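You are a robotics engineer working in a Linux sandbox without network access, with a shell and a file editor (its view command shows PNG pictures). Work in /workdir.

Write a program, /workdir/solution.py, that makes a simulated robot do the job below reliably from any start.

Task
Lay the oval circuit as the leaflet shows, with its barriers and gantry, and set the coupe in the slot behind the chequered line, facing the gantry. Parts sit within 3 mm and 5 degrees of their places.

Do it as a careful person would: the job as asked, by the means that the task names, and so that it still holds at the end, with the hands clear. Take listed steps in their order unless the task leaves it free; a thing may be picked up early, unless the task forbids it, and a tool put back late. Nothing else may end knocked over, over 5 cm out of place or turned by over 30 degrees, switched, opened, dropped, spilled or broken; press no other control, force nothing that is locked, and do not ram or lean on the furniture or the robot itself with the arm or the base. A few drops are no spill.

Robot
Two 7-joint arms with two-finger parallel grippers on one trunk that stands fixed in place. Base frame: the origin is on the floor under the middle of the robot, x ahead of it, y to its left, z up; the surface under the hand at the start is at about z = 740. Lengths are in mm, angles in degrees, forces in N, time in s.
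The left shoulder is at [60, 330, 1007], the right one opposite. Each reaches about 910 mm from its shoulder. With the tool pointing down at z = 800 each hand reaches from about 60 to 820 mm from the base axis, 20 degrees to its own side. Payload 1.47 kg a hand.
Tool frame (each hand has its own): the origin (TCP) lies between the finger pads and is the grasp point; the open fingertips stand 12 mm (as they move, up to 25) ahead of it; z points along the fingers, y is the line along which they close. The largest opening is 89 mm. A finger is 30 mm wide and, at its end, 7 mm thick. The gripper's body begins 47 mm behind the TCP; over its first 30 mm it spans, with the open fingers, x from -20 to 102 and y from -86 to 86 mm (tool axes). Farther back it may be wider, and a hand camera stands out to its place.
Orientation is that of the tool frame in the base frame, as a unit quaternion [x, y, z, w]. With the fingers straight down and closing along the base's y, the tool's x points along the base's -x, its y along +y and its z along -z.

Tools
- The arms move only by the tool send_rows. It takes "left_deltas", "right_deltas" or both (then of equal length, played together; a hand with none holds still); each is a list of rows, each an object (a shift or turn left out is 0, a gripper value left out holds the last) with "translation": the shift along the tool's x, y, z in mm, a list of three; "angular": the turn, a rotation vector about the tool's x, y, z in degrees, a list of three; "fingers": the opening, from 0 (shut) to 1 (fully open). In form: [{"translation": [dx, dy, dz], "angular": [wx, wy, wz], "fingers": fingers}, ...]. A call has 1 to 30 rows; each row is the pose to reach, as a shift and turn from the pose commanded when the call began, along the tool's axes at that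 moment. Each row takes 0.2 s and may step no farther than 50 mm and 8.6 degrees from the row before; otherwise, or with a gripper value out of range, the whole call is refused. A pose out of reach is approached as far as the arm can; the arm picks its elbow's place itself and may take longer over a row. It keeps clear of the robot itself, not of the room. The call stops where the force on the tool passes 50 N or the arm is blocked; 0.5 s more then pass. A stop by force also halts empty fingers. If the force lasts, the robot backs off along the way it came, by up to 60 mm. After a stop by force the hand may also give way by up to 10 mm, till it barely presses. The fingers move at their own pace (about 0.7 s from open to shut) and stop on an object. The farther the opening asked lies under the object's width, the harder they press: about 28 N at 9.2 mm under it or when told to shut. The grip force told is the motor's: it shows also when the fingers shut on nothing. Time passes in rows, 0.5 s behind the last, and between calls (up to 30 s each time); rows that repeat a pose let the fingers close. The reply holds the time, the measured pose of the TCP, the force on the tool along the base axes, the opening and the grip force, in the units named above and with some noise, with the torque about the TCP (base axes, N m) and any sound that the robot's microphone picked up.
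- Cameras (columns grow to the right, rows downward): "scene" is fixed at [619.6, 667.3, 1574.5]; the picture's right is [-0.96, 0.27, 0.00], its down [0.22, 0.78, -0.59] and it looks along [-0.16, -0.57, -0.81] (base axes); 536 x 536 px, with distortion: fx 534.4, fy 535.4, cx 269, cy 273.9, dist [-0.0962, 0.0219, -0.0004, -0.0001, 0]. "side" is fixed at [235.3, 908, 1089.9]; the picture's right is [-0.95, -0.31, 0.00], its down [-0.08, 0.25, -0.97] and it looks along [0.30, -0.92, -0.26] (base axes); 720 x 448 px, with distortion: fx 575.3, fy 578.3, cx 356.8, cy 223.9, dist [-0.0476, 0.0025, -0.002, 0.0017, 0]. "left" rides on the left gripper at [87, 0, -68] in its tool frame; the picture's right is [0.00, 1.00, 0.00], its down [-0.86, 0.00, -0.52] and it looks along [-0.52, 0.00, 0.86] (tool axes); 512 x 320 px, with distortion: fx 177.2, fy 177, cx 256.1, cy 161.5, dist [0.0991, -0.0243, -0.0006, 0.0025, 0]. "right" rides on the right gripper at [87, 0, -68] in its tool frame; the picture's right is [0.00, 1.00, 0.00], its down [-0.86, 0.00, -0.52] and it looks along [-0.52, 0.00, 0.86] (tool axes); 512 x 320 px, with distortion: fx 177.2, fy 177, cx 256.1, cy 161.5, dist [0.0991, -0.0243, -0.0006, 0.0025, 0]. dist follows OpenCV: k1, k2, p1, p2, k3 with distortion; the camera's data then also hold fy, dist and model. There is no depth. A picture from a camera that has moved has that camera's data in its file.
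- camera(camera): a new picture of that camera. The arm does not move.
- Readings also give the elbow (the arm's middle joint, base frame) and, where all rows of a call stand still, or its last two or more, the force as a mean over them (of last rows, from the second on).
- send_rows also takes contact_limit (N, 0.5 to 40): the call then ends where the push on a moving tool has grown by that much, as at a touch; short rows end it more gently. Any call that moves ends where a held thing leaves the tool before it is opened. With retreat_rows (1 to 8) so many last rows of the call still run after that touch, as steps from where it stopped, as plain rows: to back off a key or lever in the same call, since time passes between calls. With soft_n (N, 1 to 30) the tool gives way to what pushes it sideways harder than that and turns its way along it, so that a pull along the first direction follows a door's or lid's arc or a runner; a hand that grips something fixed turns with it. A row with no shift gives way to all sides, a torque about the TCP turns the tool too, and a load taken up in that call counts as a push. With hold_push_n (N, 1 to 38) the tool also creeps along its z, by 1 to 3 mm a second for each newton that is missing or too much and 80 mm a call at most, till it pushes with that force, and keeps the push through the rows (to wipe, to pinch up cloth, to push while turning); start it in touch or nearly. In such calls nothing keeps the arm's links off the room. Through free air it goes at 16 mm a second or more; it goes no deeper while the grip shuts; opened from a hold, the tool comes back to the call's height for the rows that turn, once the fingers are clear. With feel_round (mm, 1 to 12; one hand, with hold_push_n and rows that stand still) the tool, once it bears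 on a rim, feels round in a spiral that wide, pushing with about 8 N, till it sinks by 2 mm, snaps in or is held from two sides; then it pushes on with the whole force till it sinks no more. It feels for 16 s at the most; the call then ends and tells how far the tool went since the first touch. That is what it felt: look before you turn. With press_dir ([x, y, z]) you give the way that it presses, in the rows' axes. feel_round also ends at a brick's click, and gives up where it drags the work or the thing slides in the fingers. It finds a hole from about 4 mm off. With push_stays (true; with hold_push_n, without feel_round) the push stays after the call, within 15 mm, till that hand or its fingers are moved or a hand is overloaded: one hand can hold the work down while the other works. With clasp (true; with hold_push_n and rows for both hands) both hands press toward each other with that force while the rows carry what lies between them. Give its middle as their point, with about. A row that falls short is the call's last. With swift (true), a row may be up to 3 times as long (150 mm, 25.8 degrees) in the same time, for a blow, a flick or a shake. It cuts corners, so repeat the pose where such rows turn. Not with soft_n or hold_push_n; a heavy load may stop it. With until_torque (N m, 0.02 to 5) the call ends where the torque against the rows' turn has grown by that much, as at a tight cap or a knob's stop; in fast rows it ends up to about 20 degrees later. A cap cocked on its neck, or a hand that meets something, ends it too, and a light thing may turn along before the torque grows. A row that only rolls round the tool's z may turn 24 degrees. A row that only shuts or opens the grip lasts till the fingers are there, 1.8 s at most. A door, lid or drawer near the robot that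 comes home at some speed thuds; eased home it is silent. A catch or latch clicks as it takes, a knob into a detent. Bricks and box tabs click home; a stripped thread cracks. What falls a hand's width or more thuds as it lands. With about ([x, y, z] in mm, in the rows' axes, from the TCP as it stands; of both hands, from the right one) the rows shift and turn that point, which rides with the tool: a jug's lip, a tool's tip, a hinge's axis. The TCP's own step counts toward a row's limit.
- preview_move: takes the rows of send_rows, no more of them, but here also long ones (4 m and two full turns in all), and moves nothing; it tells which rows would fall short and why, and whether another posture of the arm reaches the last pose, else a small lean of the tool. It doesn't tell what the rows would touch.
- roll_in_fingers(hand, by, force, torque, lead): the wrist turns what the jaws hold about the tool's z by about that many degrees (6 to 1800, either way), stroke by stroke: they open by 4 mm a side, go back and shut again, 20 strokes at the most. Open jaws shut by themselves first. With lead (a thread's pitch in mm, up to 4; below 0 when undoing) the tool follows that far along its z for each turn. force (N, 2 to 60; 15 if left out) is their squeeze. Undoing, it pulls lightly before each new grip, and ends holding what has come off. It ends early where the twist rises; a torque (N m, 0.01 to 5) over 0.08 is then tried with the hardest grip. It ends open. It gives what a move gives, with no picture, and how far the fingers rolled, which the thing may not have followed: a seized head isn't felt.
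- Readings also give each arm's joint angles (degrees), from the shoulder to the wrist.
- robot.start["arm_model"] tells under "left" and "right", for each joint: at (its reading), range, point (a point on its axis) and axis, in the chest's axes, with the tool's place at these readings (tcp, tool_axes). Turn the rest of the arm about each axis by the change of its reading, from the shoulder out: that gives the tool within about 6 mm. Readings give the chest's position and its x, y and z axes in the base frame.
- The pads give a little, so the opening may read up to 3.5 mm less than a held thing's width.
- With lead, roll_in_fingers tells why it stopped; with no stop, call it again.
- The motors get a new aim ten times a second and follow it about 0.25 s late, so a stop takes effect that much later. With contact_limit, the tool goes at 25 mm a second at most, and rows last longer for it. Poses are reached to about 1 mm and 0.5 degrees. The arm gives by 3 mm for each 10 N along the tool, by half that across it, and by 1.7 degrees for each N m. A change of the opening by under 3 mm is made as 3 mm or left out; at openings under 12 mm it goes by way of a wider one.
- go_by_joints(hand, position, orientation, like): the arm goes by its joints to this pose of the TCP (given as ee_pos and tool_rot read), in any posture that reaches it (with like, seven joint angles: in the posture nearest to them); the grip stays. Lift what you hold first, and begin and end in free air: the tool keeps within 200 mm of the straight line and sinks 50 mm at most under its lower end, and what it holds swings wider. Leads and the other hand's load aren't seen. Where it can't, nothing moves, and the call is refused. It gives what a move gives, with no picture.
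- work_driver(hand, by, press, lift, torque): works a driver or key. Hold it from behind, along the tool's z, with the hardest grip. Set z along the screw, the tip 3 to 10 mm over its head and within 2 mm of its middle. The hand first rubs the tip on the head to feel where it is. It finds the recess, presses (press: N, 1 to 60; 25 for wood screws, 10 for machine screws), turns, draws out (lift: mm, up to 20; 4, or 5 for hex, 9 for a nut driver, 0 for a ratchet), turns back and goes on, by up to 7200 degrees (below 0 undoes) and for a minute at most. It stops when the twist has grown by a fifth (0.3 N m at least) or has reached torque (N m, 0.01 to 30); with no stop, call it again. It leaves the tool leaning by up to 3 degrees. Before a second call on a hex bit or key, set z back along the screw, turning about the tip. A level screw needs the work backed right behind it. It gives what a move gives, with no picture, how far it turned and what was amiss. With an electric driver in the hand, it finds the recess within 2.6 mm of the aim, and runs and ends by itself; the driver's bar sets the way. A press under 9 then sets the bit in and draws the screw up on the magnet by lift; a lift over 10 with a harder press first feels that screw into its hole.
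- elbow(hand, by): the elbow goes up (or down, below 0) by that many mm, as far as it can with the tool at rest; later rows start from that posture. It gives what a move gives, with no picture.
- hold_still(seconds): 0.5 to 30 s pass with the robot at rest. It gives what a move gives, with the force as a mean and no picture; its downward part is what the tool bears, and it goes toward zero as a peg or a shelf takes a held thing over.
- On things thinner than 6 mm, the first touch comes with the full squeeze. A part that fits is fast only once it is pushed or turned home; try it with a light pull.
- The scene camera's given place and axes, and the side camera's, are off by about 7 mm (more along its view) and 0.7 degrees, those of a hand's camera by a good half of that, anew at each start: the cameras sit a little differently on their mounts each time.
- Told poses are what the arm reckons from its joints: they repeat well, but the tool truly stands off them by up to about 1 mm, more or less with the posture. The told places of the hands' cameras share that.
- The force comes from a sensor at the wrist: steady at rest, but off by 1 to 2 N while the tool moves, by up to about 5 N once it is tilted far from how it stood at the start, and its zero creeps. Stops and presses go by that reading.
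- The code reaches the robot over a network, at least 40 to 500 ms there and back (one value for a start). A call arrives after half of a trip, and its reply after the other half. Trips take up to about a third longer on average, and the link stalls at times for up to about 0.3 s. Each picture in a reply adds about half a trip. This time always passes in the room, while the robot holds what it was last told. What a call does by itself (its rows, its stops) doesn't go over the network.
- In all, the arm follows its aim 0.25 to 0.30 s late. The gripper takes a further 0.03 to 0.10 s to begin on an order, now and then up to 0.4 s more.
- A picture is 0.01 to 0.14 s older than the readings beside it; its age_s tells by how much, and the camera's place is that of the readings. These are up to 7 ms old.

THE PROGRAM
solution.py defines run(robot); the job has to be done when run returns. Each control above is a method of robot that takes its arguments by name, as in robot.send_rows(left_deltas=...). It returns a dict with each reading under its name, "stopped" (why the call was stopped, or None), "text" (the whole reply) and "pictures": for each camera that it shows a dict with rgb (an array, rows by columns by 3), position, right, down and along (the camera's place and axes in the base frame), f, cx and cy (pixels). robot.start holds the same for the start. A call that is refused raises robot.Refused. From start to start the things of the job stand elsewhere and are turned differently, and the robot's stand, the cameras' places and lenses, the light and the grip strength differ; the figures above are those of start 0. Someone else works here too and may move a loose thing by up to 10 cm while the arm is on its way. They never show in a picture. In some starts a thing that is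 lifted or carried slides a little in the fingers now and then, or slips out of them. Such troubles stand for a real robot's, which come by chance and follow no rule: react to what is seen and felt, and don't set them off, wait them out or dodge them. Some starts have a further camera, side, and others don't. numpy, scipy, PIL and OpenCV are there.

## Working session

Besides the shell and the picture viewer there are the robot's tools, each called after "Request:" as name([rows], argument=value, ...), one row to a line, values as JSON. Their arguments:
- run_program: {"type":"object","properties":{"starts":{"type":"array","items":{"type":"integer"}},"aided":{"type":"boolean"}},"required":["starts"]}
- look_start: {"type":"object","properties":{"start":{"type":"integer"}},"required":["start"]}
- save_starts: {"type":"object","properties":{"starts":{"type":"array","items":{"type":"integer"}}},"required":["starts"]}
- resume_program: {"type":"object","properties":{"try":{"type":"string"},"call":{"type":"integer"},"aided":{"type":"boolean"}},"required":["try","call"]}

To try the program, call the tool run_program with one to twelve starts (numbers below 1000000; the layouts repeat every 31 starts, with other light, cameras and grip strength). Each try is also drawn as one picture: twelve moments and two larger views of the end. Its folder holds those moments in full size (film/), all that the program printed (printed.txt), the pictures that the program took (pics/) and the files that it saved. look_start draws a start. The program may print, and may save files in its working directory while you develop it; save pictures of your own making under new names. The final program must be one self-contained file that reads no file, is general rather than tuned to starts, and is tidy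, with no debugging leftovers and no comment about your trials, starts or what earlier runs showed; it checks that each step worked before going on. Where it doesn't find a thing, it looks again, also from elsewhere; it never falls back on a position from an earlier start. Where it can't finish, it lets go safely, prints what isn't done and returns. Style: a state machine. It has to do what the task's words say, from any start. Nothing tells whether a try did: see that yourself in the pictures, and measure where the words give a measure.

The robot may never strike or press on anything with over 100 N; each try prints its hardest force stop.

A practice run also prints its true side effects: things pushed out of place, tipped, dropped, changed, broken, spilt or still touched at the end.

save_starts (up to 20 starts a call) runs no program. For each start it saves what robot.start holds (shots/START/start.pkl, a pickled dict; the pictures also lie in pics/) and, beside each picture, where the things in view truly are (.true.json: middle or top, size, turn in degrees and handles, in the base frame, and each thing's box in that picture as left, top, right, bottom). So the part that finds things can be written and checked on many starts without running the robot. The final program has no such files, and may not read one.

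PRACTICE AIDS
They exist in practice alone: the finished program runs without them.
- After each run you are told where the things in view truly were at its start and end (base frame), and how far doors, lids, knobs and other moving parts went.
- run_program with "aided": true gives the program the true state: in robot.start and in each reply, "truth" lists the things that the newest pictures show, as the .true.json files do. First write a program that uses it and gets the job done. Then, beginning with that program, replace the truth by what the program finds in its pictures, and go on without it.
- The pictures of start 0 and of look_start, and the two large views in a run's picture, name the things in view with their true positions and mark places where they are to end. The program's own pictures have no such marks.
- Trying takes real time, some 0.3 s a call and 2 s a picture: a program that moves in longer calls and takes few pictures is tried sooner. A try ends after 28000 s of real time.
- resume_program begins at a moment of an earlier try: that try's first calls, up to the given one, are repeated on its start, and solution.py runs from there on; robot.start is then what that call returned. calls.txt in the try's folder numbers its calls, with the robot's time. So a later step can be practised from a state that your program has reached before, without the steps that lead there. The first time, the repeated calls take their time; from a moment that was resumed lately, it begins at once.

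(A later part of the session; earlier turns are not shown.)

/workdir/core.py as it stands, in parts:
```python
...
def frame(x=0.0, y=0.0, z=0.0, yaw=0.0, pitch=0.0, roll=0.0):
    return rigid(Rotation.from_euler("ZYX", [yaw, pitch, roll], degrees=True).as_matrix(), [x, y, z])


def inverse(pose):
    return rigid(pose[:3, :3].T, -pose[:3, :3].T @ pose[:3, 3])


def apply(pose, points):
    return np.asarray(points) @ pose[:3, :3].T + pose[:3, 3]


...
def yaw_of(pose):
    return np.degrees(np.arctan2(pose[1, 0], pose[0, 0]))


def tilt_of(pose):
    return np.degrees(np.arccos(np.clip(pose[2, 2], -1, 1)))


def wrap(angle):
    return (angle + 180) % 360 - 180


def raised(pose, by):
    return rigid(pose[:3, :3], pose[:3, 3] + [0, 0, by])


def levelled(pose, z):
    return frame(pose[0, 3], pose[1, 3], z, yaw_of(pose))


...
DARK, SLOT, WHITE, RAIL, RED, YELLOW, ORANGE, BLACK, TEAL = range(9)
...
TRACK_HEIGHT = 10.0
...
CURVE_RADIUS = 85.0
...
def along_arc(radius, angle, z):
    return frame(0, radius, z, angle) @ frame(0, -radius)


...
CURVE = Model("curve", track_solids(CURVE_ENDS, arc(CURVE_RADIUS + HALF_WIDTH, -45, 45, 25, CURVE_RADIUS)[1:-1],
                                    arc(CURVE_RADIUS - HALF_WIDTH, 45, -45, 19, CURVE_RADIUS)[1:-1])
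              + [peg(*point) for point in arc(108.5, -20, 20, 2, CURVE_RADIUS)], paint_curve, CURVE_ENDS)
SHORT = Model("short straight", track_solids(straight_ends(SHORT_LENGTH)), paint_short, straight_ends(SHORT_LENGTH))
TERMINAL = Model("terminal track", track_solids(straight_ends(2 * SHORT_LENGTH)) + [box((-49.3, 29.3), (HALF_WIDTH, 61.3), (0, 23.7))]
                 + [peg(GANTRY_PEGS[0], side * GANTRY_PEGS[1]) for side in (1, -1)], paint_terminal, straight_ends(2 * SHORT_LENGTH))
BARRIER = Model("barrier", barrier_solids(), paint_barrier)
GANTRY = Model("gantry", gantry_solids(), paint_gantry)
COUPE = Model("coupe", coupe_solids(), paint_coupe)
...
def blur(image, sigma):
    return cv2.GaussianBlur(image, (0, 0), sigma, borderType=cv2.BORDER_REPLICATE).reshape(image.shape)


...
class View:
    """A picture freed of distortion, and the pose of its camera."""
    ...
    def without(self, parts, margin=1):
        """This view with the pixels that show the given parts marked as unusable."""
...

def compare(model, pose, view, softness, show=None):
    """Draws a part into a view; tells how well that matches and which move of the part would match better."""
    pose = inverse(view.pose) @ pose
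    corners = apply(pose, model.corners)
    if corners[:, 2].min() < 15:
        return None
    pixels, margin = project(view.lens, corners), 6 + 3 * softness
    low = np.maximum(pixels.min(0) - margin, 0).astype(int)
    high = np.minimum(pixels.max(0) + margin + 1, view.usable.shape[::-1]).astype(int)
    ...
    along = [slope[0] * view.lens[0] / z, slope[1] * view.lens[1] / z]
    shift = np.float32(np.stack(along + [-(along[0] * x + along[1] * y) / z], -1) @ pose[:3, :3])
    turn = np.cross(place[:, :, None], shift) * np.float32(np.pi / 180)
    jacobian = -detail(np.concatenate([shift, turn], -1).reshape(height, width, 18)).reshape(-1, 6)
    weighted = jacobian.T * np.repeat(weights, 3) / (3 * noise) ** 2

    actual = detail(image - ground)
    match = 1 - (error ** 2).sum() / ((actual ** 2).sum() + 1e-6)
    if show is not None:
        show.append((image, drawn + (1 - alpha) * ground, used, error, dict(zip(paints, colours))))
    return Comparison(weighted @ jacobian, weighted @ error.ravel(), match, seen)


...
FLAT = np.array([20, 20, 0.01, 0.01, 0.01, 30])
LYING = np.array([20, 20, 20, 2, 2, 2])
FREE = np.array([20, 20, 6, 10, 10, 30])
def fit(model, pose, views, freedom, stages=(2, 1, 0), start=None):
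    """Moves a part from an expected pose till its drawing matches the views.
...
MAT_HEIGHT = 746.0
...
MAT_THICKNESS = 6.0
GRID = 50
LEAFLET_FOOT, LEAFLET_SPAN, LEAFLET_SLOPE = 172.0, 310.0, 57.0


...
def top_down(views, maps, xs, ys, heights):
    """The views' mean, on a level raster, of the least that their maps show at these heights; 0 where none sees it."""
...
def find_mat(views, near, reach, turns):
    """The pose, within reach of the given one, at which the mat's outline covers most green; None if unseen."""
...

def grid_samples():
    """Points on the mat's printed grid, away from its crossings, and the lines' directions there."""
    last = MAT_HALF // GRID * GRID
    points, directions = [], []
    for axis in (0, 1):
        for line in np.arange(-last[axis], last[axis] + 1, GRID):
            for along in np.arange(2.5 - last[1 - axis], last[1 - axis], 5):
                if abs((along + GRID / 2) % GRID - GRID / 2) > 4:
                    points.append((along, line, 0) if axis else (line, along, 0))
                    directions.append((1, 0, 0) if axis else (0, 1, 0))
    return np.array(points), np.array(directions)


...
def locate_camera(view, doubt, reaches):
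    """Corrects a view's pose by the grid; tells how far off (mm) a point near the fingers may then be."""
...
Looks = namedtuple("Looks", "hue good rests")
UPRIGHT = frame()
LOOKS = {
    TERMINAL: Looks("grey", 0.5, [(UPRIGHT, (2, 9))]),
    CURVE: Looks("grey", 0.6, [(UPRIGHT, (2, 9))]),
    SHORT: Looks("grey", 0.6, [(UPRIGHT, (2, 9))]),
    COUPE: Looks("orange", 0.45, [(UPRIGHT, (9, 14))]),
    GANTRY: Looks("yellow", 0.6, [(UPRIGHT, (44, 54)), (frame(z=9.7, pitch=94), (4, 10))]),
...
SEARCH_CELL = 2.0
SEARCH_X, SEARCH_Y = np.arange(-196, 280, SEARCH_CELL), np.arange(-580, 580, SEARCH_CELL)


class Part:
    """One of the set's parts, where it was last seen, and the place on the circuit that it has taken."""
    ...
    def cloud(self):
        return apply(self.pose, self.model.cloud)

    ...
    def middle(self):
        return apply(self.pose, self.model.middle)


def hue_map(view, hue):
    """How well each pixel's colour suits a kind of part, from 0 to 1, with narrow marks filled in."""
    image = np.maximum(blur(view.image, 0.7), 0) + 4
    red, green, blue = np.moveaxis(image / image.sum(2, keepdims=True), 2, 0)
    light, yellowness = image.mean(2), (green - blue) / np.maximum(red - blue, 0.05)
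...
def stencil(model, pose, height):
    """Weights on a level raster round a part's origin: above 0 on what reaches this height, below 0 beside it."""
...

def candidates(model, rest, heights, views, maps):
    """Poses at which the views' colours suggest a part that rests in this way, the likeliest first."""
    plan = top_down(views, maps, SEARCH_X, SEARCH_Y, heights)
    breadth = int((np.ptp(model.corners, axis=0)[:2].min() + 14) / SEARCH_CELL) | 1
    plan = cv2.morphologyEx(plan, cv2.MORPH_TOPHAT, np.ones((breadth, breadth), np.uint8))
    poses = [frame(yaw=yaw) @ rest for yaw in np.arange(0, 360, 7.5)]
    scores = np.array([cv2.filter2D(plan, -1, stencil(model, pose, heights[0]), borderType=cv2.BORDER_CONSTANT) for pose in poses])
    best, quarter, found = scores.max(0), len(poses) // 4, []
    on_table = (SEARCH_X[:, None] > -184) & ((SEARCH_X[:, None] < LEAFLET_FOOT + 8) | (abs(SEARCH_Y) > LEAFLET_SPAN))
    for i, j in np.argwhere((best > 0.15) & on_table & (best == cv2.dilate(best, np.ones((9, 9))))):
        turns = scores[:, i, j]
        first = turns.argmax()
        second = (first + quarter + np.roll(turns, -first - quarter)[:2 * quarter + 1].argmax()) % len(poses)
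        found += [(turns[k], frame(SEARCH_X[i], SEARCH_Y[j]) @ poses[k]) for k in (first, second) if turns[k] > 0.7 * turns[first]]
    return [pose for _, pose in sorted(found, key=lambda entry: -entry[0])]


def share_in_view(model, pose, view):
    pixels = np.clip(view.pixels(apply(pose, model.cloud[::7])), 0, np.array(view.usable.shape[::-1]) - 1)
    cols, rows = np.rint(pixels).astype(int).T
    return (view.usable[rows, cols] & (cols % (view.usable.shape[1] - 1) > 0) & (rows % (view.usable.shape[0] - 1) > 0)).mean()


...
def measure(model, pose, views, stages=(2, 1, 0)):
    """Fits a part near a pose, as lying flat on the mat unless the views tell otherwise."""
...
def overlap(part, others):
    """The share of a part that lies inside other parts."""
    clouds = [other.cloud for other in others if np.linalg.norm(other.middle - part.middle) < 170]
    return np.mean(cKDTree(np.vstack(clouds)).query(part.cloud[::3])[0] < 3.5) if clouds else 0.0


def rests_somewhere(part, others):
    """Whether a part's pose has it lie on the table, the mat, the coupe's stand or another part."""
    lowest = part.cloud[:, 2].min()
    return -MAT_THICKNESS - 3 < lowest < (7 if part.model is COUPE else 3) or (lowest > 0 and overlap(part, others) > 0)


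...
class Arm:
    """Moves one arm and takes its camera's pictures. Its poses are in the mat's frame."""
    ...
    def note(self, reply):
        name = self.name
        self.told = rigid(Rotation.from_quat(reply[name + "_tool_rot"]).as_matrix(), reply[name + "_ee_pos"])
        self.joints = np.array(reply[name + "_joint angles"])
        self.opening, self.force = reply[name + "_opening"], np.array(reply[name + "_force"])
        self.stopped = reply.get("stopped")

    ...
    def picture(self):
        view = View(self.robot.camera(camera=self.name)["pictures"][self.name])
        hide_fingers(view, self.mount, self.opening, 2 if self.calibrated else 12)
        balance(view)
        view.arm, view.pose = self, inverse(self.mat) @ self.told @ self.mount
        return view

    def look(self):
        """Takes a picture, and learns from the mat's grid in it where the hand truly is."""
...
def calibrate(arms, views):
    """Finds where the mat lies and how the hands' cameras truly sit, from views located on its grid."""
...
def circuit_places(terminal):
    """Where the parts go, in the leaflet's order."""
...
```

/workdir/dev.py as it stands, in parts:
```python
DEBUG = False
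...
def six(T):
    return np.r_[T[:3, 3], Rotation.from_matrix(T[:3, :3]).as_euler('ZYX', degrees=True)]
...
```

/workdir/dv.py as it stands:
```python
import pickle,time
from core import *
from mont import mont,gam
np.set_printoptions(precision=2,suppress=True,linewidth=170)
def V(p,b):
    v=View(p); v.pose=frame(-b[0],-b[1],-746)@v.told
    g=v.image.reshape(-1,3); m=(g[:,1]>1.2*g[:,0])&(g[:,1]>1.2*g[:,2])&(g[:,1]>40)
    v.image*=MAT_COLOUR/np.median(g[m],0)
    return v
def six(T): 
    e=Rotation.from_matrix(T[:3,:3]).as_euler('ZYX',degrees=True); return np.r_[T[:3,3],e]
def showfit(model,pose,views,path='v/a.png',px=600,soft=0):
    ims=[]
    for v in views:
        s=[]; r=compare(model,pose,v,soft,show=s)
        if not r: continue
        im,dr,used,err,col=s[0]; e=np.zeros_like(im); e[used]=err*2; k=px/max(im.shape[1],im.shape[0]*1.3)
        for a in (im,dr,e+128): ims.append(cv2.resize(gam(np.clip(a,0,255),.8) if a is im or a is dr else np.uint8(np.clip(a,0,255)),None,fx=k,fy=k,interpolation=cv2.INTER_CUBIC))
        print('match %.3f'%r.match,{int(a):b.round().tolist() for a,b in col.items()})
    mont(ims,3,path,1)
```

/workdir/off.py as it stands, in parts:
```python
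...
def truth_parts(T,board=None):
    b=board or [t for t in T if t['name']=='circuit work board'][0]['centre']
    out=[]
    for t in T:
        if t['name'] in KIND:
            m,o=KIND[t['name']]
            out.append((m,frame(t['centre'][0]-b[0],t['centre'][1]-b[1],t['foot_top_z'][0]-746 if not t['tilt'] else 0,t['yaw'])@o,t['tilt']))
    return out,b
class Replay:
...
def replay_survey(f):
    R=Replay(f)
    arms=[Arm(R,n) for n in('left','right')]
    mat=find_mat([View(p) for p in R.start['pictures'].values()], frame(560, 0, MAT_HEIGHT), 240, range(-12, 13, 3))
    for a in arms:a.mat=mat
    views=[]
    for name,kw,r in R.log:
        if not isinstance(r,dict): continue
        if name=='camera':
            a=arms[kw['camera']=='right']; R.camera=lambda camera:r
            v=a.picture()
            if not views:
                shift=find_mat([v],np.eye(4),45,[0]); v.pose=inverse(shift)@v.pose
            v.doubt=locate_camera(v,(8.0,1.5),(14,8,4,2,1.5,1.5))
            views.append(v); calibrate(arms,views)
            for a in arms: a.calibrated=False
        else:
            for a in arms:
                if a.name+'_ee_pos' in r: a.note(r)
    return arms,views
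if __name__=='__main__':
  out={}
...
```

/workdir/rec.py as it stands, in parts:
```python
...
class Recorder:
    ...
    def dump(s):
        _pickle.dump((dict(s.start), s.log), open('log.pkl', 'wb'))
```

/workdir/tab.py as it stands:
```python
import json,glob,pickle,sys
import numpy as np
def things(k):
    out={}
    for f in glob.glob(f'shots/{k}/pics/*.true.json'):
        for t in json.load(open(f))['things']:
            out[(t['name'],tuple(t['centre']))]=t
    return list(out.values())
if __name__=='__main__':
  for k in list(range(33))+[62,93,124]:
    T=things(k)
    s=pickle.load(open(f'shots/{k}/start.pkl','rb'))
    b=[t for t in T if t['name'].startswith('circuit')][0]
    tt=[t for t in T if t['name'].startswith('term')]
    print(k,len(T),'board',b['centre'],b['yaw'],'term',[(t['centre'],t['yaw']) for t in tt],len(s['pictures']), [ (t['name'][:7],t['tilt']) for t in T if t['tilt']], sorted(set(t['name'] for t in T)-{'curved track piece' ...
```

View /workdir/v/a.png

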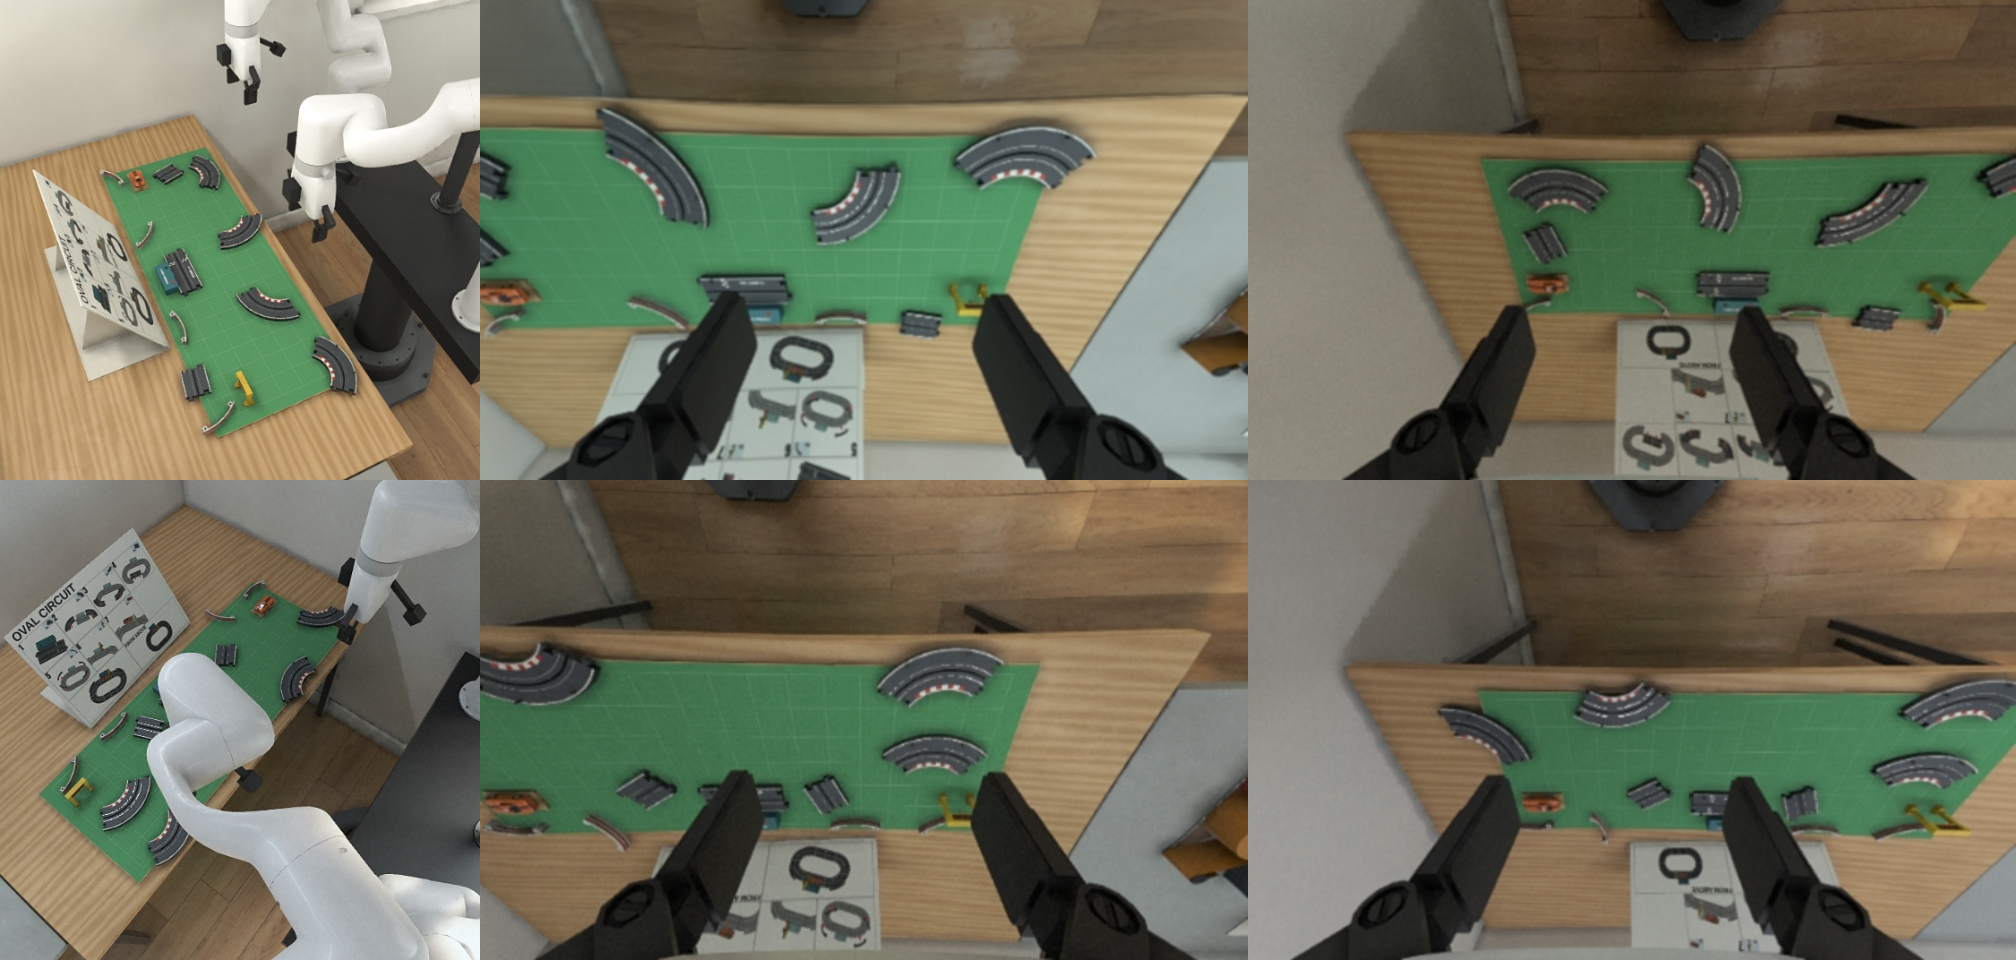

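```bash
cd /workdir && cat >> off.py <<'E'
E
cat > rp.py <<'E'
from off import *
def replay(f,nsurvey=8):
    """all views of a run, located as the program does: list of (call number, view, truth)"""
    R=Replay(f)
    arms=[Arm(R,n) for n in('left','right')]
    mat=find_mat([View(p) for p in R.start['pictures'].values()], frame(560, 0, MAT_HEIGHT), 240, range(-12, 13, 3))
    for a in arms:a.mat=mat
    views=[];out=[]
    for i,(name,kw,r) in enumerate(R.log):
        if not isinstance(r,dict): continue
        if name=='camera':
            if kw['camera'] not in('left','right'): continue
            a=arms[kw['camera']=='right']; R.camera=lambda camera:r
            if len(views)<nsurvey:
                v=a.picture()
                if not views:
                    shift=find_mat([v],np.eye(4),45,[0]); v.pose=inverse(shift)@v.pose
                v.doubt=locate_camera(v,(8.0,1.5),(14,8,4,2,1.5,1.5))
                views.append(v); calibrate(arms,views)
            else: v=a.look()
            v.tool=a.pose; v.opening=a.opening; v.truth=r.get('truth')
            out.append((i+1,v))
        else:
            for a in arms:
                if a.name+'_ee_pos' in r: a.note(r)
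    for _,v in out: v.arm=v.arm.name
    return arms,out
def cached(run):
    import os
    c=f'runs/{run}/views.pkl'
    if not os.path.exists(c):
        arms,out=replay(f'runs/{run}/log.pkl'); pickle.dump((arms[0].mat,out),open(c,'wb'))
    return pickle.load(open(c,'rb'))
if __name__=='__main__':
    for r in sys.argv[1:]: m,o=cached(r); print(r,m[:3,3],[i for i,_ in o])
E
time python rp.py 012_start2 012_start7 011_start7 010_start7; df -h /workdir | tail -1; du -sh runs
```

```text
012_start2 [540.1   74.89 746.  ] [3, 5, 7, 9, 12, 14, 16, 18, 20, 22, 26, 29, 34, 37, 39, 43, 46, 48, 56, 60, 62, 66, 70, 72, 74, 78, 80, 82, 92, 95, 97, 101, 103, 105, 113, 116, 118, 122, 125, 127, 140, 144, 146, 150, 153, 155, 168, 172, 174, 178, 180, 182, 197, 201, 203, 207, 209, 211, 218, 222, 224, 228, 232, 234, 236, 240, 244, 246, 248, 250, 252, 256, 258, 260, 267, 271, 273, 277, 281, 283, 290, 294, 296, 298, 301, 303, 307, 311, 313, 315, 318, 320]
012_start7 [539.44  75.18 746.  ] [3, 5, 7, 9, 12, 14, 16, 18, 20, 22, 26, 28, 30, 38, 42, 44, 48, 50, 52, 61, 65, 67, 71, 73, 75, 83, 87, 89, 93, 96, 98, 106, 110, 112, 116, 120, 122, 130, 134, 136, 140, 142, 144, 156, 160, 162, 166, 170, 172, 180, 184, 186, 190, 193, 195, 203, 207, 210, 212, 214, 216, 219, 221, 224, 226, 228, 230, 233, 235, 238, 240, 242, 244, 247, 249, 252, 254, 256, 258, 261, 263, 266, 268, 270, 272, 275, 277, 280, 282, 284, 286, 289, 291, 293, 297, 299, 301, 310]
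011_start7 [539.21  75.08 746.  ] [3, 5, 7, 9, 12, 14, 16, 18, 20, 22, 26, 28, 30, 44, 57, 64, 66, 71, 75, 77, 81, 83, 85, 90, 94, 96, 100, 102, 104, 109, 113, 115, 119, 122, 124, 129, 133, 135, 139, 143, 145, 150, 154, 156, 160, 162, 164, 178, 191, 198, 200, 205, 209, 211, 215, 218, 221, 223, 225, 227, 230, 232, 234, 238, 242, 244, 249, 253, 255, 258, 260, 262, 266, 269, 271, 285, 298, 305, 307, 312, 315, 317, 319, 323, 327, 329, 334]
010_start7 [539.35  75.08 746.  ] [3, 5, 7, 9, 12, 14, 16, 18, 20, 22, 26, 28, 30, 35, 39, 41, 45, 47, 49, 54, 58, 60, 64, 66, 68, 73, 77, 79, 83, 86, 88, 93, 97, 99, 103, 107, 109, 114, 118, 120, 124, 126, 128, 133, 137, 139, 143, 147, 149, 154, 158, 160, 164, 167, 169, 174, 178, 180, 184, 186, 188, 193, 197, 199, 203, 206, 208, 213, 216, 218, 222, 225, 227, 232, 236, 238, 242, 245, 247, 252]
/dev/vda        252G  3.2G   79G   4% /
1.4G	runs
real	0m14.203s
user	0m13.626s
sys	0m1.639s
```

```bash
cd /workdir && cat > h1.py <<'E'
from rp import *
term=frame(75,0,0,-90); places=circuit_places(term)
def laid(n):
    out=[Part(TERMINAL,term)]+[Part(p.model,p.pose) for p in places[:n]]
    return out
rows=[]
def harvest(run,lo,hi,known,true,step=1):
    mat,views=cached(run)
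    for n,v in [x for x in views if lo<=x[0]<=hi][::step]:
      for model in (BARRIER,):
        hue,good,rests=LOOKS[model]
        for masked,(ri,(rest,heights)) in itertools.product((known,[]),enumerate(rests)):
            clear=[v.without(masked)]; maps=[hue_map(c,hue)*c.usable for c in clear]
            for pose in candidates(model,rest,heights,[v],maps)[:9]:
                if overlap(Part(model,pose),masked)>0.45: continue
                r=measure(model,pose,clear,(3,2,1,0))
                if r.match<0.55: continue
                p=Part(model,r.pose)
                if not(rests_somewhere(p,known) and overlap(p,known)<0.3): continue
                s=[]; compare(model,r.pose,clear[0],0,show=s)
                d=min(np.linalg.norm(p.middle[:2]-apply(t,model.middle)[:2]) for t in true)
                ok=d<9 and tilt_of(r.pose)<30
                rows.append((run,n,bool(masked),ri,ok,d,r,s[0][4] if s else {},share_in_view(model,r.pose,clear[0])))
                print(run,n,int(bool(masked)),ri,'TRUE ' if ok else 'false',round(d),six(r.pose).round(),round(r.match,2),round(r.seen),round(rows[-1][-1],2),{int(k):c.round().astype(int).tolist() for k,c in rows[-1][-2].items() if k in(WHITE,RED)},flush=True)
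known=laid(8)+[Part(GANTRY,frame(75,365)),Part(COUPE,frame(75,-366,5,-90))]
harvest('012_start7',203,219,known,[frame(133,-335,0,-90),frame(146.4,397.2,0,-158)])
pickle.dump(rows,open('h1.pkl','wb'))
E
time python h1.py | cut -c1-200
```

```text
012_start7 203 1 0 TRUE  0 [ 147.  397.   -0. -158.   -0.   -0.] 0.81 1194 0.85 {2: [64, 78, 68], 4: [62, 40, 27]}
012_start7 203 1 2 false 477 [-180.   53.    0.  -94.    8.   85.] 0.73 657 0.62 {2: [306, 273, 233], 4: [177, 159, 136]}
012_start7 203 1 2 false 462 [-166.    4.   10.  -74.  -19.   71.] 0.95 466 0.34 {2: [115, 102, 103], 4: [72, 61, 58]}
012_start7 203 1 2 false 469 [-192.    0.    9.  108.   20.  103.] 0.94 427 0.38 {2: [113, 99, 99], 4: [74, 63, 58]}
012_start7 203 0 0 TRUE  0 [ 147.  397.   -0. -158.   -0.   -0.] 0.81 1194 0.85 {2: [64, 78, 68], 4: [62, 40, 27]}
012_start7 207 1 0 TRUE  0 [ 133. -335.    0.  -90.   -0.    0.] 0.94 411 1.0 {2: [162, 171, 152], 4: [153, 133, 117]}
012_start7 207 1 0 false 337 [-187. -362.   -0.  106.    2.   -7.] 0.91 204 0.16 {2: [198, 167, 160], 4: [188, 174, 166]}
012_start7 207 1 0 false 327 [-162. -434.   13.   81.   -5.  -29.] 0.69 893 0.9 {2: [180, 157, 151], 4: [167, 156, 147]}
012_start7 207 0 0 TRUE  0 [ 133. -335.    0.  -90.   -0.    0.] 0.94 411 1.0 {2: [162, 171, 152], 4: [153, 133, 117]}
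012_start7 210 1 0 TRUE  2 [ 132. -333.   -0.  -90.   -0.    0.] 0.81 223 0.71 {2: [130, 140, 119], 4: [120, 93, 78]}
012_start7 210 1 0 TRUE  4 [ 132. -332.    0.  -90.   -0.    0.] 0.8 224 0.73 {2: [132, 144, 123], 4: [122, 98, 83]}
012_start7 210 1 0 false 98 [241. 432.   0.  52.   0.   0.] 0.62 70 0.25 {2: [194, 192, 188], 4: [171, 67, 56]}
012_start7 210 1 0 false 66 [218. 393.   2. 157.  -2.  -1.] 0.56 173 0.45 {2: [165, 153, 134], 4: [182, 154, 126]}
012_start7 210 1 0 TRUE  1 [ 145.  397.   -0. -157.   -0.   -0.] 0.82 138 0.47 {2: [136, 143, 124], 4: [98, 65, 50]}
012_start7 210 1 0 false 37 [166. 365.  -0. -97.  -2. -14.] 0.69 260 0.47 {2: [185, 153, 144], 4: [179, 148, 123]}
012_start7 210 1 1 false 18 [ 129. -333.   15.   76.    1. -100.] 0.74 171 0.42 {2: [191, 165, 155], 4: [128, 116, 99]}
012_start7 210 1 1 false 21 [ 112. -324.   13. -103.   -2.  -78.] 0.75 172 0.36 {2: [189, 171, 161], 4: [152, 111, 97]}
012_start7 210 1 2 false 6 [ 139. -341.   -8.   79.    3.   57.] 0.71 219 0.48 {2: [188, 153, 145], 4: [142, 101, 90]}
012_start7 210 1 2 false 27 [171. 408.   1.  21.   9. 105.] 0.69 141 0.47 {2: [240, 199, 168], 4: [136, 109, 87]}
012_start7 210 1 2 false 32 [ 180.  395.   -5. -159.   -9.   84.] 0.74 140 0.48 {2: [250, 207, 173], 4: [138, 105, 85]}
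012_start7 210 1 2 false 8 [ 159.  387.    1. -164.    2.   85.] 0.7 157 0.38 {2: [285, 241, 205], 4: [154, 121, 97]}
012_start7 210 1 2 false 32 [174. 406.  -4.  31.   8.  92.] 0.61 149 0.48 {2: [258, 212, 175], 4: [136, 104, 80]}
012_start7 210 0 0 TRUE  2 [ 132. -333.   -0.  -90.   -0.    0.] 0.81 223 0.71 {2: [130, 140, 119], 4: [120, 93, 78]}
012_start7 210 0 0 TRUE  9 [150. 376.   0.  27.  -0.  -0.] 0.57 247 1.0 {2: [187, 175, 99], 4: [146, 124, 62]}
012_start7 210 0 0 TRUE  3 [ 132. -332.    0.  -90.   -0.    0.] 0.8 224 0.73 {2: [131, 143, 122], 4: [120, 96, 81]}
012_start7 210 0 1 false 20 [ 129. -329.   16.   75.    3.  -99.] 0.74 165 0.41 {2: [192, 165, 155], 4: [126, 112, 95]}
012_start7 210 0 1 false 22 [ 112. -322.   13. -104.   -4.  -79.] 0.75 170 0.37 {2: [189, 171, 161], 4: [152, 110, 97]}
012_start7 210 0 1 false 350 [  53.   56.   21.   92.    2. -110.] 0.66 294 0.59 {2: [125, 106, 103], 4: [164, 162, 154]}
012_start7 210 0 2 false 6 [ 139. -341.   -7.   79.    3.   57.] 0.7 219 0.48 {2: [188, 153, 145], 4: [142, 100, 90]}
012_start7 212 1 0 TRUE  0 [ 146.  397.   -0. -158.   -0.    0.] 0.88 471 0.82 {2: [164, 175, 156], 4: [110, 84, 68]}
012_start7 212 1 0 false 12 [146. 373.   0.  24.  -0.   0.] 0.59 345 0.78 {2: [198, 151, 137], 4: [143, 129, 106]}
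012_start7 212 0 0 TRUE  0 [ 146.  397.   -0. -158.   -0.    0.] 0.76 548 1.0 {2: [105, 124, 138], 4: [89, 63, 59]}
012_start7 212 0 2 false 397 [-84.  61.  16.  91.   8. 105.] 0.71 2086 0.75 {2: [106, 93, 97], 4: [81, 77, 80]}
012_start7 214 1 2 false 411 [-178.  153.   12.  -83.  -20.   95.] 0.56 314 0.64 {2: [149, 129, 118], 4: [149, 137, 128]}
012_start7 214 0 0 TRUE  0 [ 147.  397.    0. -158.    0.   -0.] 0.89 1004 1.0 {2: [161, 111, 94], 4: [128, 74, 59]}
012_start7 214 0 0 false 330 [ -6. 107.   0. 164.   0.  -0.] 0.7 184 0.29 {2: [191, 165, 156], 4: [108, 133, 99]}
012_start7 214 0 2 false 411 [-178.  153.   12.  -83.  -20.   95.] 0.56 314 0.64 {2: [149, 129, 118], 4: [149, 137, 128]}
012_start7 216 0 1 false 375 [-96. -50.  27.   6. -16. -94.] 0.68 77 0.26 {2: [174, 177, 162], 4: [137, 111, 87]}
012_start7 219 1 0 TRUE  1 [ 132. -336.   -0.  -89.    0.    0.] 0.84 403 0.67 {2: [170, 165, 152], 4: [118, 93, 81]}
012_start7 219 1 0 TRUE  1 [ 132. -336.   -0.  -89.    0.    0.] 0.84 402 0.67 {2: [170, 165, 153], 4: [118, 94, 81]}
012_start7 219 1 0 TRUE  1 [ 132. -336.   -0.  -89.    0.    0.] 0.84 403 0.67 {2: [171, 165, 153], 4: [118, 94, 81]}
012_start7 219 1 0 false 100 [ 169. -431.   -1.  -59.    8.   13.] 0.69 342 1.0 {2: [188, 155, 124], 4: [182, 139, 105]}
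012_start7 219 0 0 TRUE  1 [ 132. -336.   -0.  -89.    0.    0.] 0.84 403 0.67 {2: [171, 165, 153], 4: [118, 94, 82]}
012_start7 219 0 0 TRUE  1 [ 132. -336.   -0.  -89.    0.    0.] 0.83 402 0.67 {2: [171, 165, 153], 4: [119, 94, 82]}
012_start7 219 0 1 false 6 [ 127. -327.   16. -101.  -17.  -54.] 0.67 398 0.55 {2: [180, 151, 150], 4: [176, 142, 117]}
real	1m13.153s
user	1m15.844s
sys	0m0.304s
```

```bash
cd /workdir && cat > l1.py <<'E'
from off import *
S=pickle.load(open('survey.pkl','rb'))
ims=[]
for k,views in S.items():
    maps=[]
    for v in views:
        im=blur(v.image,1.5)+4
        maps.append(np.float32(np.clip((0.10-(im[...,0]-im[...,2])/im.sum(2))/0.03,-1,1)))
    ys=np.arange(-420,421,4.0)
    strips=np.vstack([top_down(views,maps,np.array([205+z/np.tan(np.radians(LEAFLET_SLOPE))]),ys,[z]) for z in range(10,70,5)])
    score=np.convolve(strips.mean(0),np.ones(105)/105,'same')
    top=ys[score>score.max()-0.02]
    T=things(k); b=truth_parts(T)[1]; L=[t['centre'][1]-b[1] for t in T if 'leaf' in t['name']]
    print(k,ys[score.argmax()],top.min(),top.max(),round(score.max(),2),L)
    ims.append(np.vstack([strips,np.zeros((2,len(ys)))]))
cv2.imwrite('v/a.png',cv2.resize(np.uint8(np.vstack(ims)*127+128),None,fx=4,fy=4,interpolation=0))
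E
python l1.py
```

```text
0 -68.0 -76.0 -52.0 0.9 []
10 -72.0 -80.0 -56.0 0.9 []
13 36.0 24.0 52.0 0.82 []
14 -24.0 -32.0 -12.0 0.85 [-20.0]
17 20.0 16.0 32.0 0.83 []
23 -4.0 -12.0 12.0 0.8 []
24 48.0 36.0 60.0 0.81 []
26 -28.0 -48.0 -20.0 0.76 [-34.0]
29 24.0 12.0 32.0 0.84 [19.0]
30 -104.0 -116.0 -80.0 0.85 [-92.0]
4 -20.0 -40.0 -12.0 0.68 []
7 48.0 28.0 64.0 0.8 []
```

View /workdir/v/a.png

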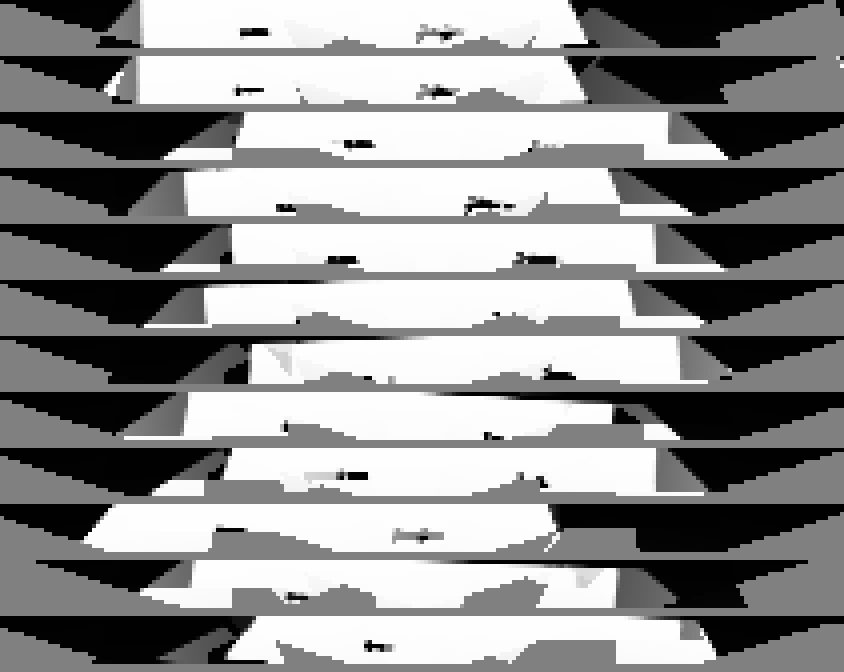

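```bash
cd /workdir && cp -r src src_old1 && python - <<'E'
import re
p='src/d_mat.py'; s=open(p).read()
s=s.replace('''LEAFLET_FOOT, LEAFLET_SPAN, LEAFLET_SLOPE = 172.0, 310.0, 57.0
''','''TABLE_EDGE = -195.0
LEAFLET_FOOT, LEAFLET_WIDTH, LEAFLET_SLOPE = 172.0, 420.0, np.radians(57)
''')
s=s.replace('''def grid_samples():''','''def find_leaflet(views):
    """The least and greatest y that the leaflet behind the mat may reach; a wide range if it is unseen."""
    images = [blur(view.image, 1.5) + 4 for view in views]
    maps = [np.clip((0.10 - (image[..., 0] - image[..., 2]) / image.sum(2)) / 0.03, -1, 1) for image in images]
    ys, count = np.arange(-420, 421, 4.0), int(LEAFLET_WIDTH / 4)
    paper = np.mean([top_down(views, maps, np.array([LEAFLET_FOOT + 33 + z / np.tan(LEAFLET_SLOPE)]), ys, [z])[0]
                     for z in range(15, 50, 5)], 0)
    score = np.convolve(paper, np.ones(count) / count, "same")
    likely = ys[score > score.max() - 0.02] if score.max() > 0.5 else np.array([-100, 100])
    return likely.min() - LEAFLET_WIDTH / 2 - 10, likely.max() + LEAFLET_WIDTH / 2 + 10


def grid_samples():''')
open(p,'w').write(s)

p='src/c_vision.py'; s=open(p).read()
s=s.replace('def compare(model, pose, view, softness, show=None):','def compare(model, pose, view, softness, show=None):')
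s=s.replace('''    if show is not None:
        show.append((image, drawn + (1 - alpha) * ground, used, error, dict(zip(paints, colours))))
''','''    if show is not None: show.append((image, drawn + (1 - alpha) * ground, used, error, dict(zip(paints, colours))))  # dev
''')
open(p,'w').write(s)

p='src/e_finding.py'; s=open(p).read()
head=s[:s.index('def candidates(')]
head=head.replace('''    COUPE: Looks("orange", 0.45, [(UPRIGHT, (9, 14))]),''','''    COUPE: Looks("orange", 0.45, [(UPRIGHT, (9, 14)), (frame(z=16.3, roll=90), (10, 24)), (frame(z=16.3, roll=-90), (10, 24))]),''')
head=head.replace('''SEARCH_X, SEARCH_Y = np.arange(-196, 280, SEARCH_CELL), np.arange(-580, 580, SEARCH_CELL)
''','''SEARCH_X, SEARCH_Y = np.arange(TABLE_EDGE, 280, SEARCH_CELL), np.arange(-580, 580, SEARCH_CELL)
LEVELS = np.array([-MAT_THICKNESS, 0.0, TRACK_HEIGHT])
''')
head=head.replace('''        return apply(self.pose, self.model.middle)

''','''        return apply(self.pose, self.model.middle)

    @property
    def toppled(self):
        return tilt_of(self.pose) > 50

''')
tail='''def candidates(model, rest, heights, views, maps, area):
    """Poses in an area at which the views' colours suggest a part that rests in this way, the likeliest first."""
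    plan = top_down(views, maps, SEARCH_X, SEARCH_Y, heights)
    breadth = int((np.ptp(model.corners, axis=0)[:2].min() + 14) / SEARCH_CELL) | 1
    plan = cv2.morphologyEx(plan, cv2.MORPH_TOPHAT, np.ones((breadth, breadth), np.uint8))
    poses = [frame(yaw=yaw) @ rest for yaw in np.arange(0, 360, 7.5)]
    scores = np.array([cv2.filter2D(plan, -1, stencil(model, pose, heights[0]), borderType=cv2.BORDER_CONSTANT) for pose in poses])
    best, quarter, found = scores.max(0), len(poses) // 4, []
    for i, j in np.argwhere((best > 0.15) & area & (best == cv2.dilate(best, np.ones((9, 9))))):
        turns = scores[:, i, j]
        first = turns.argmax()
        second = (first + quarter + np.roll(turns, -first - quarter)[:2 * quarter + 1].argmax()) % len(poses)
        found += [(turns[k], frame(SEARCH_X[i], SEARCH_Y[j]) @ poses[k]) for k in (first, second) if turns[k] > 0.7 * turns[first]]
    return [pose for _, pose in sorted(found, key=lambda entry: -entry[0])]


def share_in_view(part, view):
    limit = np.array(view.usable.shape[::-1]) - 1
    pixels = np.rint(np.clip(view.pixels(part.cloud[::7]), 0, limit)).astype(int)
    return (view.usable[pixels[:, 1], pixels[:, 0]] & (pixels % limit > 0).all(1)).mean()


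def neighbours(part, others):
    return [other for other in others if np.linalg.norm(other.middle - part.middle) < 170]


def overlap(part, others):
    """The share of a part that lies inside other parts."""
    clouds = [other.cloud for other in neighbours(part, others)]
    return np.mean(cKDTree(np.vstack(clouds)).query(part.cloud[::3])[0] < 3.5) if clouds else 0.0


def supports(part, others):
    """The other parts that a part lies on."""
    return [other for other in neighbours(part, others) if other.middle[2] < part.middle[2] - 2
            and np.mean(cKDTree(other.cloud[:, :2]).query(part.cloud[::5, :2])[0] < 4) > 0.15]


def clear_views(part, views, others, count=2):
    """The views that show a part largest and most fully, without the other parts save those that it lies on."""
    def best(views, count):
        scores = [share_in_view(part, view) ** 2 / np.linalg.norm(part.middle - view.pose[:3, 3]) for view in views]
        return [views[i] for i in np.argsort(scores)[::-1][:count] if scores[i] > max(0.45 * max(scores), 3e-4)]

    below = supports(part, others)
    return best([view.without(other for other in others if other not in below) for view in best(views, count + 1)], count)


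def measure(part, views, others, stages=(2, 1, 0)):
    """Fits a part near its pose, as lying flat on the table, the mat or the track unless the views tell otherwise."""
    model, pose, views = part.model, part.pose, clear_views(part, views, others)
    if part.toppled:
        return fit(model, fit(model, pose, views, LYING, stages).pose, views, FREE, (1, 0))
    level = levelled(pose, LEVELS[abs(LEVELS - pose[2, 3]).argmin()])
    flat = fit(model, level, views, FLAT, stages)
    if model is CURVE and flat.match < 0.8:
        slid = [flat.pose @ along_arc(CURVE_RADIUS, angle, 0) for angle in (-14, -7, 7, 14)]
        flat = max([flat] + [fit(model, guess, views, FLAT) for guess in slid], key=lambda result: result.match)
    askew = tilt_of(pose) > 2 or abs(pose[2, 3] - level[2, 3]) > 2
    free = fit(model, pose if askew else flat.pose, views, FREE, (1, 0) if flat.match > 0.8 else (2, 1, 0))
    return flat if flat.match > free.match - (0.02 if len(views) > 1 else 0.05) else free


def plausible(part, views, others):
    """Whether a part is well in view and lies on the table, the mat, the coupe's stand or another part, but not inside one."""
    lowest, inside = part.cloud[:, 2].min(), overlap(part, others)
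    rests = -MAT_THICKNESS - 3 < lowest < (7 if part.model is COUPE else 3) or (lowest > 0 and inside > 0)
    shown = max([share_in_view(part, view) for view in clear_views(part, views, others)], default=0)
    return rests and inside < (0.5 if supports(part, others) else 0.3) and shown > 0.6


def guesses(model, count, views, known, area):
    """Parts that the views' colours suggest: first beside the known parts, then on top of them."""
    hue, _, rests = LOOKS[model]
    maps = [hue_map(view, hue) for view in views]
    beside = [values * view.without(known).usable for view, values in zip(views, maps)]
    for rest, heights in rests:
        for pose in candidates(model, rest, heights, views, beside, area)[:6 + 3 * count]:
            if overlap(Part(model, pose), known) < 0.45:
                yield Part(model, pose)
    for rest, heights in rests if known else []:
        poses = candidates(model, raised(rest, TRACK_HEIGHT), np.add(heights, TRACK_HEIGHT), views, maps, area)
        yield from itertools.islice((Part(model, pose) for pose in poses if supports(Part(model, pose), known)), 6)


def search(model, count, views, known, area, hints=(), disproved=()):
    """Up to so many parts of one kind that the views show, apart from the known ones; hints are poses to try too."""
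    good, found, sure = LOOKS[model].good, [], []
    for guess in itertools.chain(guesses(model, count, views, known, area), (Part(model, pose) for pose in hints)):
        if overlap(guess, sure) > 0.45:
            continue
        result = measure(guess, views, known, (3, 2, 1, 0))
        part = Part(model, result.pose)
        refuted = sum(other.model is model and overlap(part, [other]) > 0.8 for other in disproved) > 1
        if DEBUG: print('    ', model.name, six(guess.pose), six(result.pose), round(result.match, 2), round(result.seen), round(overlap(part, known + sure), 2), plausible(part, views, known + sure))  # dev
        if result.match > good and not refuted and plausible(part, views, known + sure):
            found.append((result.match, part))
            sure += [part] if result.match > good + 0.15 else []
            if len(sure) == count:
                return sure
    chosen = []
    for _, part in sorted(found, key=lambda entry: -entry[0]):
        if overlap(part, chosen) < 0.3:
            chosen.append(part)
    return chosen[:count]

'''
open(p,'w').write(head+tail)
E
cat > d1.py <<'E'
from off import *
import core
core.six=six; core.DEBUG=len(sys.argv)>2
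S=pickle.load(open('survey.pkl','rb'))
for k in (S if len(sys.argv)<2 else map(int,sys.argv[1].split(','))):
    views=S[k]; T,b=truth_parts(things(k)); known=[]; t=time.time()
    lo,hi=find_leaflet(views); area=(SEARCH_X[:,None]>TABLE_EDGE+10)&((SEARCH_X[:,None]<LEAFLET_FOOT+8)|(SEARCH_Y<lo)|(SEARCH_Y>hi))
    for m,n in ((TERMINAL,1),(CURVE,4),(SHORT,2),(COUPE,1),(GANTRY,1),(BARRIER,4)):
        known+=search(m,n,views,known,area)
    msg=[]
    for m,P,tilt in T:
        c=[p for p in known if p.model is m]
        p=min(c,key=lambda p:np.linalg.norm(p.pose[:2,3]-P[:2,3])) if c else None
        if p is None: msg.append(m.name+' none'); continue
        d=np.linalg.norm(p.pose[:2,3]-P[:2,3]); dy=wrap(yaw_of(p.pose)-yaw_of(P))
        if m in(SHORT,GANTRY): dy=(dy+90)%180-90
        if m is GANTRY: dy=abs(dy)%90 if abs(dy)<45 else 90-abs(dy)
        if d>2 or abs(dy)>2 or abs(tilt_of(p.pose)-tilt)>2 or (not tilt and m is not COUPE and abs(p.pose[2,3])>.5): msg.append('%s d%.1f y%.1f t%.1f/%d z%.1f'%(m.name,d,dy,tilt_of(p.pose),tilt,p.pose[2,3]))
    print(k,len(known),len(T),round(time.time()-t,1),(lo,hi),msg,flush=True)
E
mkdir -p hold && mv src/g_planning.py src/h_job.py hold/ && ./build.sh && python d1.py
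```

```text
0 13 13 8.9 (np.float64(-296.0), np.float64(168.0)) []
10 13 12 9.4 (np.float64(-300.0), np.float64(164.0)) []
13 13 13 9.7 (np.float64(-196.0), np.float64(260.0)) []
14 13 13 8.1 (np.float64(-252.0), np.float64(208.0)) []
17 13 13 15.6 (np.float64(-204.0), np.float64(248.0)) []
23 13 13 13.6 (np.float64(-232.0), np.float64(224.0)) []
24 13 13 13.8 (np.float64(-184.0), np.float64(276.0)) ['short straight d0.1 y0.4 t1.2/0 z0.5']
26 13 13 6.8 (np.float64(-256.0), np.float64(200.0)) []
29 13 13 7.1 (np.float64(-208.0), np.float64(248.0)) []
30 12 13 13.8 (np.float64(-336.0), np.float64(144.0)) ['gantry none', 'coupe d2.0 y-0.2 t9.8/9 z2.7']
4 13 13 7.1 (np.float64(-252.0), np.float64(208.0)) []
7 13 13 15.9 (np.float64(-188.0), np.float64(276.0)) []
```

```bash
cd /workdir && python d1.py 30 1 | grep -i "gantry" | cut -c1-200; python - <<'E'
from off import *
S=pickle.load(open('survey.pkl','rb'))
T,b=truth_parts(things(30)); print([(m.name,six(P)) for m,P,t in T if m is GANTRY])
ims=[np.uint8(np.clip(v.image*(0.6+0.4*v.usable[...,None]),0,255))[...,::-1] for v in S[30][:4]]
cv2.imwrite('v/a.png',np.vstack([np.hstack(ims[:2]),np.hstack(ims[2:])]))
E
```

```text
     gantry [ 51. 384.   0.   0.   0.   0.] [ 46.23 379.11  -0.    -0.04   0.    -0.  ] 0.5 3210 0.0 True
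     gantry [ 51. 384.   0. 180.   0.   0.] [  46.24  379.03   -0.   -180.     -0.      0.  ] 0.5 3205 0.0 True
     gantry [ 49.  356.    0.   -7.5   0.    0. ] [ 51.45 371.07  -4.3    0.69  -3.69  -0.57] 0.54 2782 0.0 True
     gantry [ 49.  356.    0.  172.5   0.    0. ] [  51.41  371.14   -4.01 -179.29    3.76    0.3 ] 0.54 2788 0.0 True
     gantry [ 23.  390.    9.7 165.   86.  180. ] [  27.31  386.61    9.42 -160.27   72.85 -156.69] 0.13 3049 0.0 False
     gantry [  35.   364.     9.7 -120.    86.   180. ] [ 40.25 365.99  -5.65 146.93  83.16  83.91] 0.15 2931 0.0 False
     gantry [111.  380.    9.7  -0.   86.  180. ] [ 105.77  382.9     5.25 -110.94   82.53   71.66] 0.24 3051 0.0 True
     gantry [ 111.   366.     9.7  -15.    86.  -180. ] [108.37 371.9    7.34 -42.05  80.42 139.54] 0.23 2766 0.0 True
     gantry [103.  432.    9.7  52.5  86.  180. ] [ 101.17  438.68    4.64  119.66   75.54 -118.05] -0.29 3349 0.0 False
30 12 13 14.6 (np.float64(-336.0), np.float64(144.0)) ['gantry none', 'coupe d2.0 y-0.2 t9.8/9 z2.7']
[('gantry', array([ 58., 382.,   0.,   0.,   0.,   0.]))]
```

View /workdir/v/a.png

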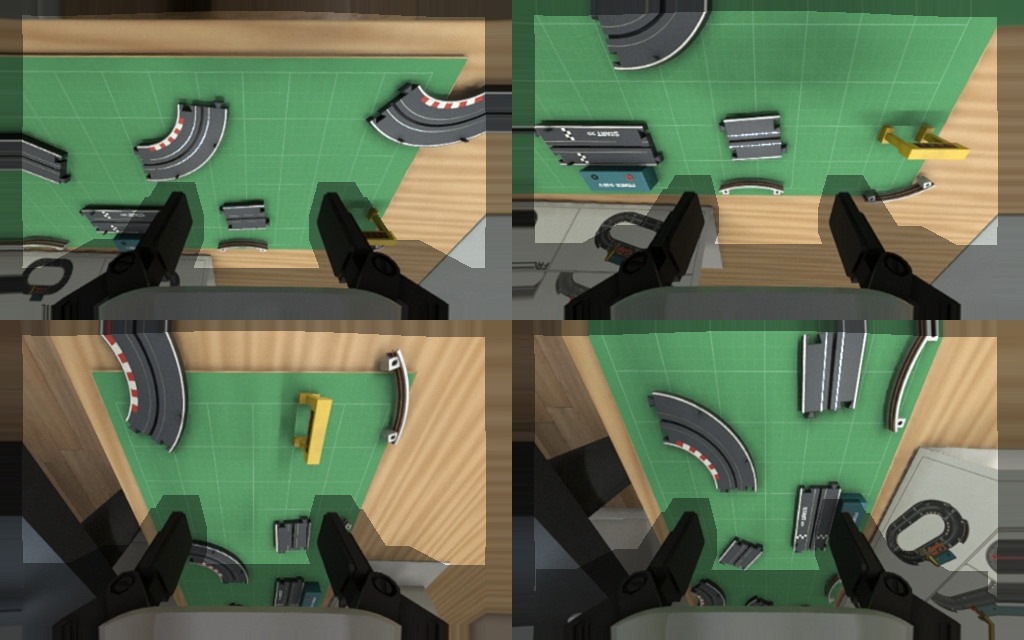

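```bash
cd /workdir && python - <<'E'
from off import *
S=pickle.load(open('survey.pkl','rb'))
for i in (1,2):
    v=S[30][i]; print(v.doubt)
    for g in (frame(58,382),frame(46,379),frame(75,365),frame(51,371),frame(30,380)):
        r=fit(GANTRY,g,[v],FLAT,(3,2,1,0)); print(i,six(r.pose),round(r.match,2))
E
```

```text
0.20867339162887694
1 [ 58.06 382.45   0.    -0.11   0.     0.  ] 0.89
1 [ 45.88 366.59   0.     0.47  -0.     0.  ] 0.4
1 [ 73.65 365.18  -0.     3.81  -0.     0.  ] -0.15
1 [ 45.82 365.45   0.     0.16  -0.     0.  ] 0.4
1 [ 38.87 390.33   0.   -16.59  -0.    -0.  ] 0.27
0.23221743574374268
2 [ 58.33 382.33   0.     0.13   0.    -0.  ] 0.92
2 [ 46.42 382.98   0.     0.44   0.    -0.  ] 0.72
2 [ 76.06 361.71  -0.     0.53  -0.    -0.  ] 0.22
2 [ 46.35 383.01  -0.     0.28   0.    -0.  ] 0.72
2 [ 31.1  382.74   0.    -0.49  -0.     0.  ] 0.39
```

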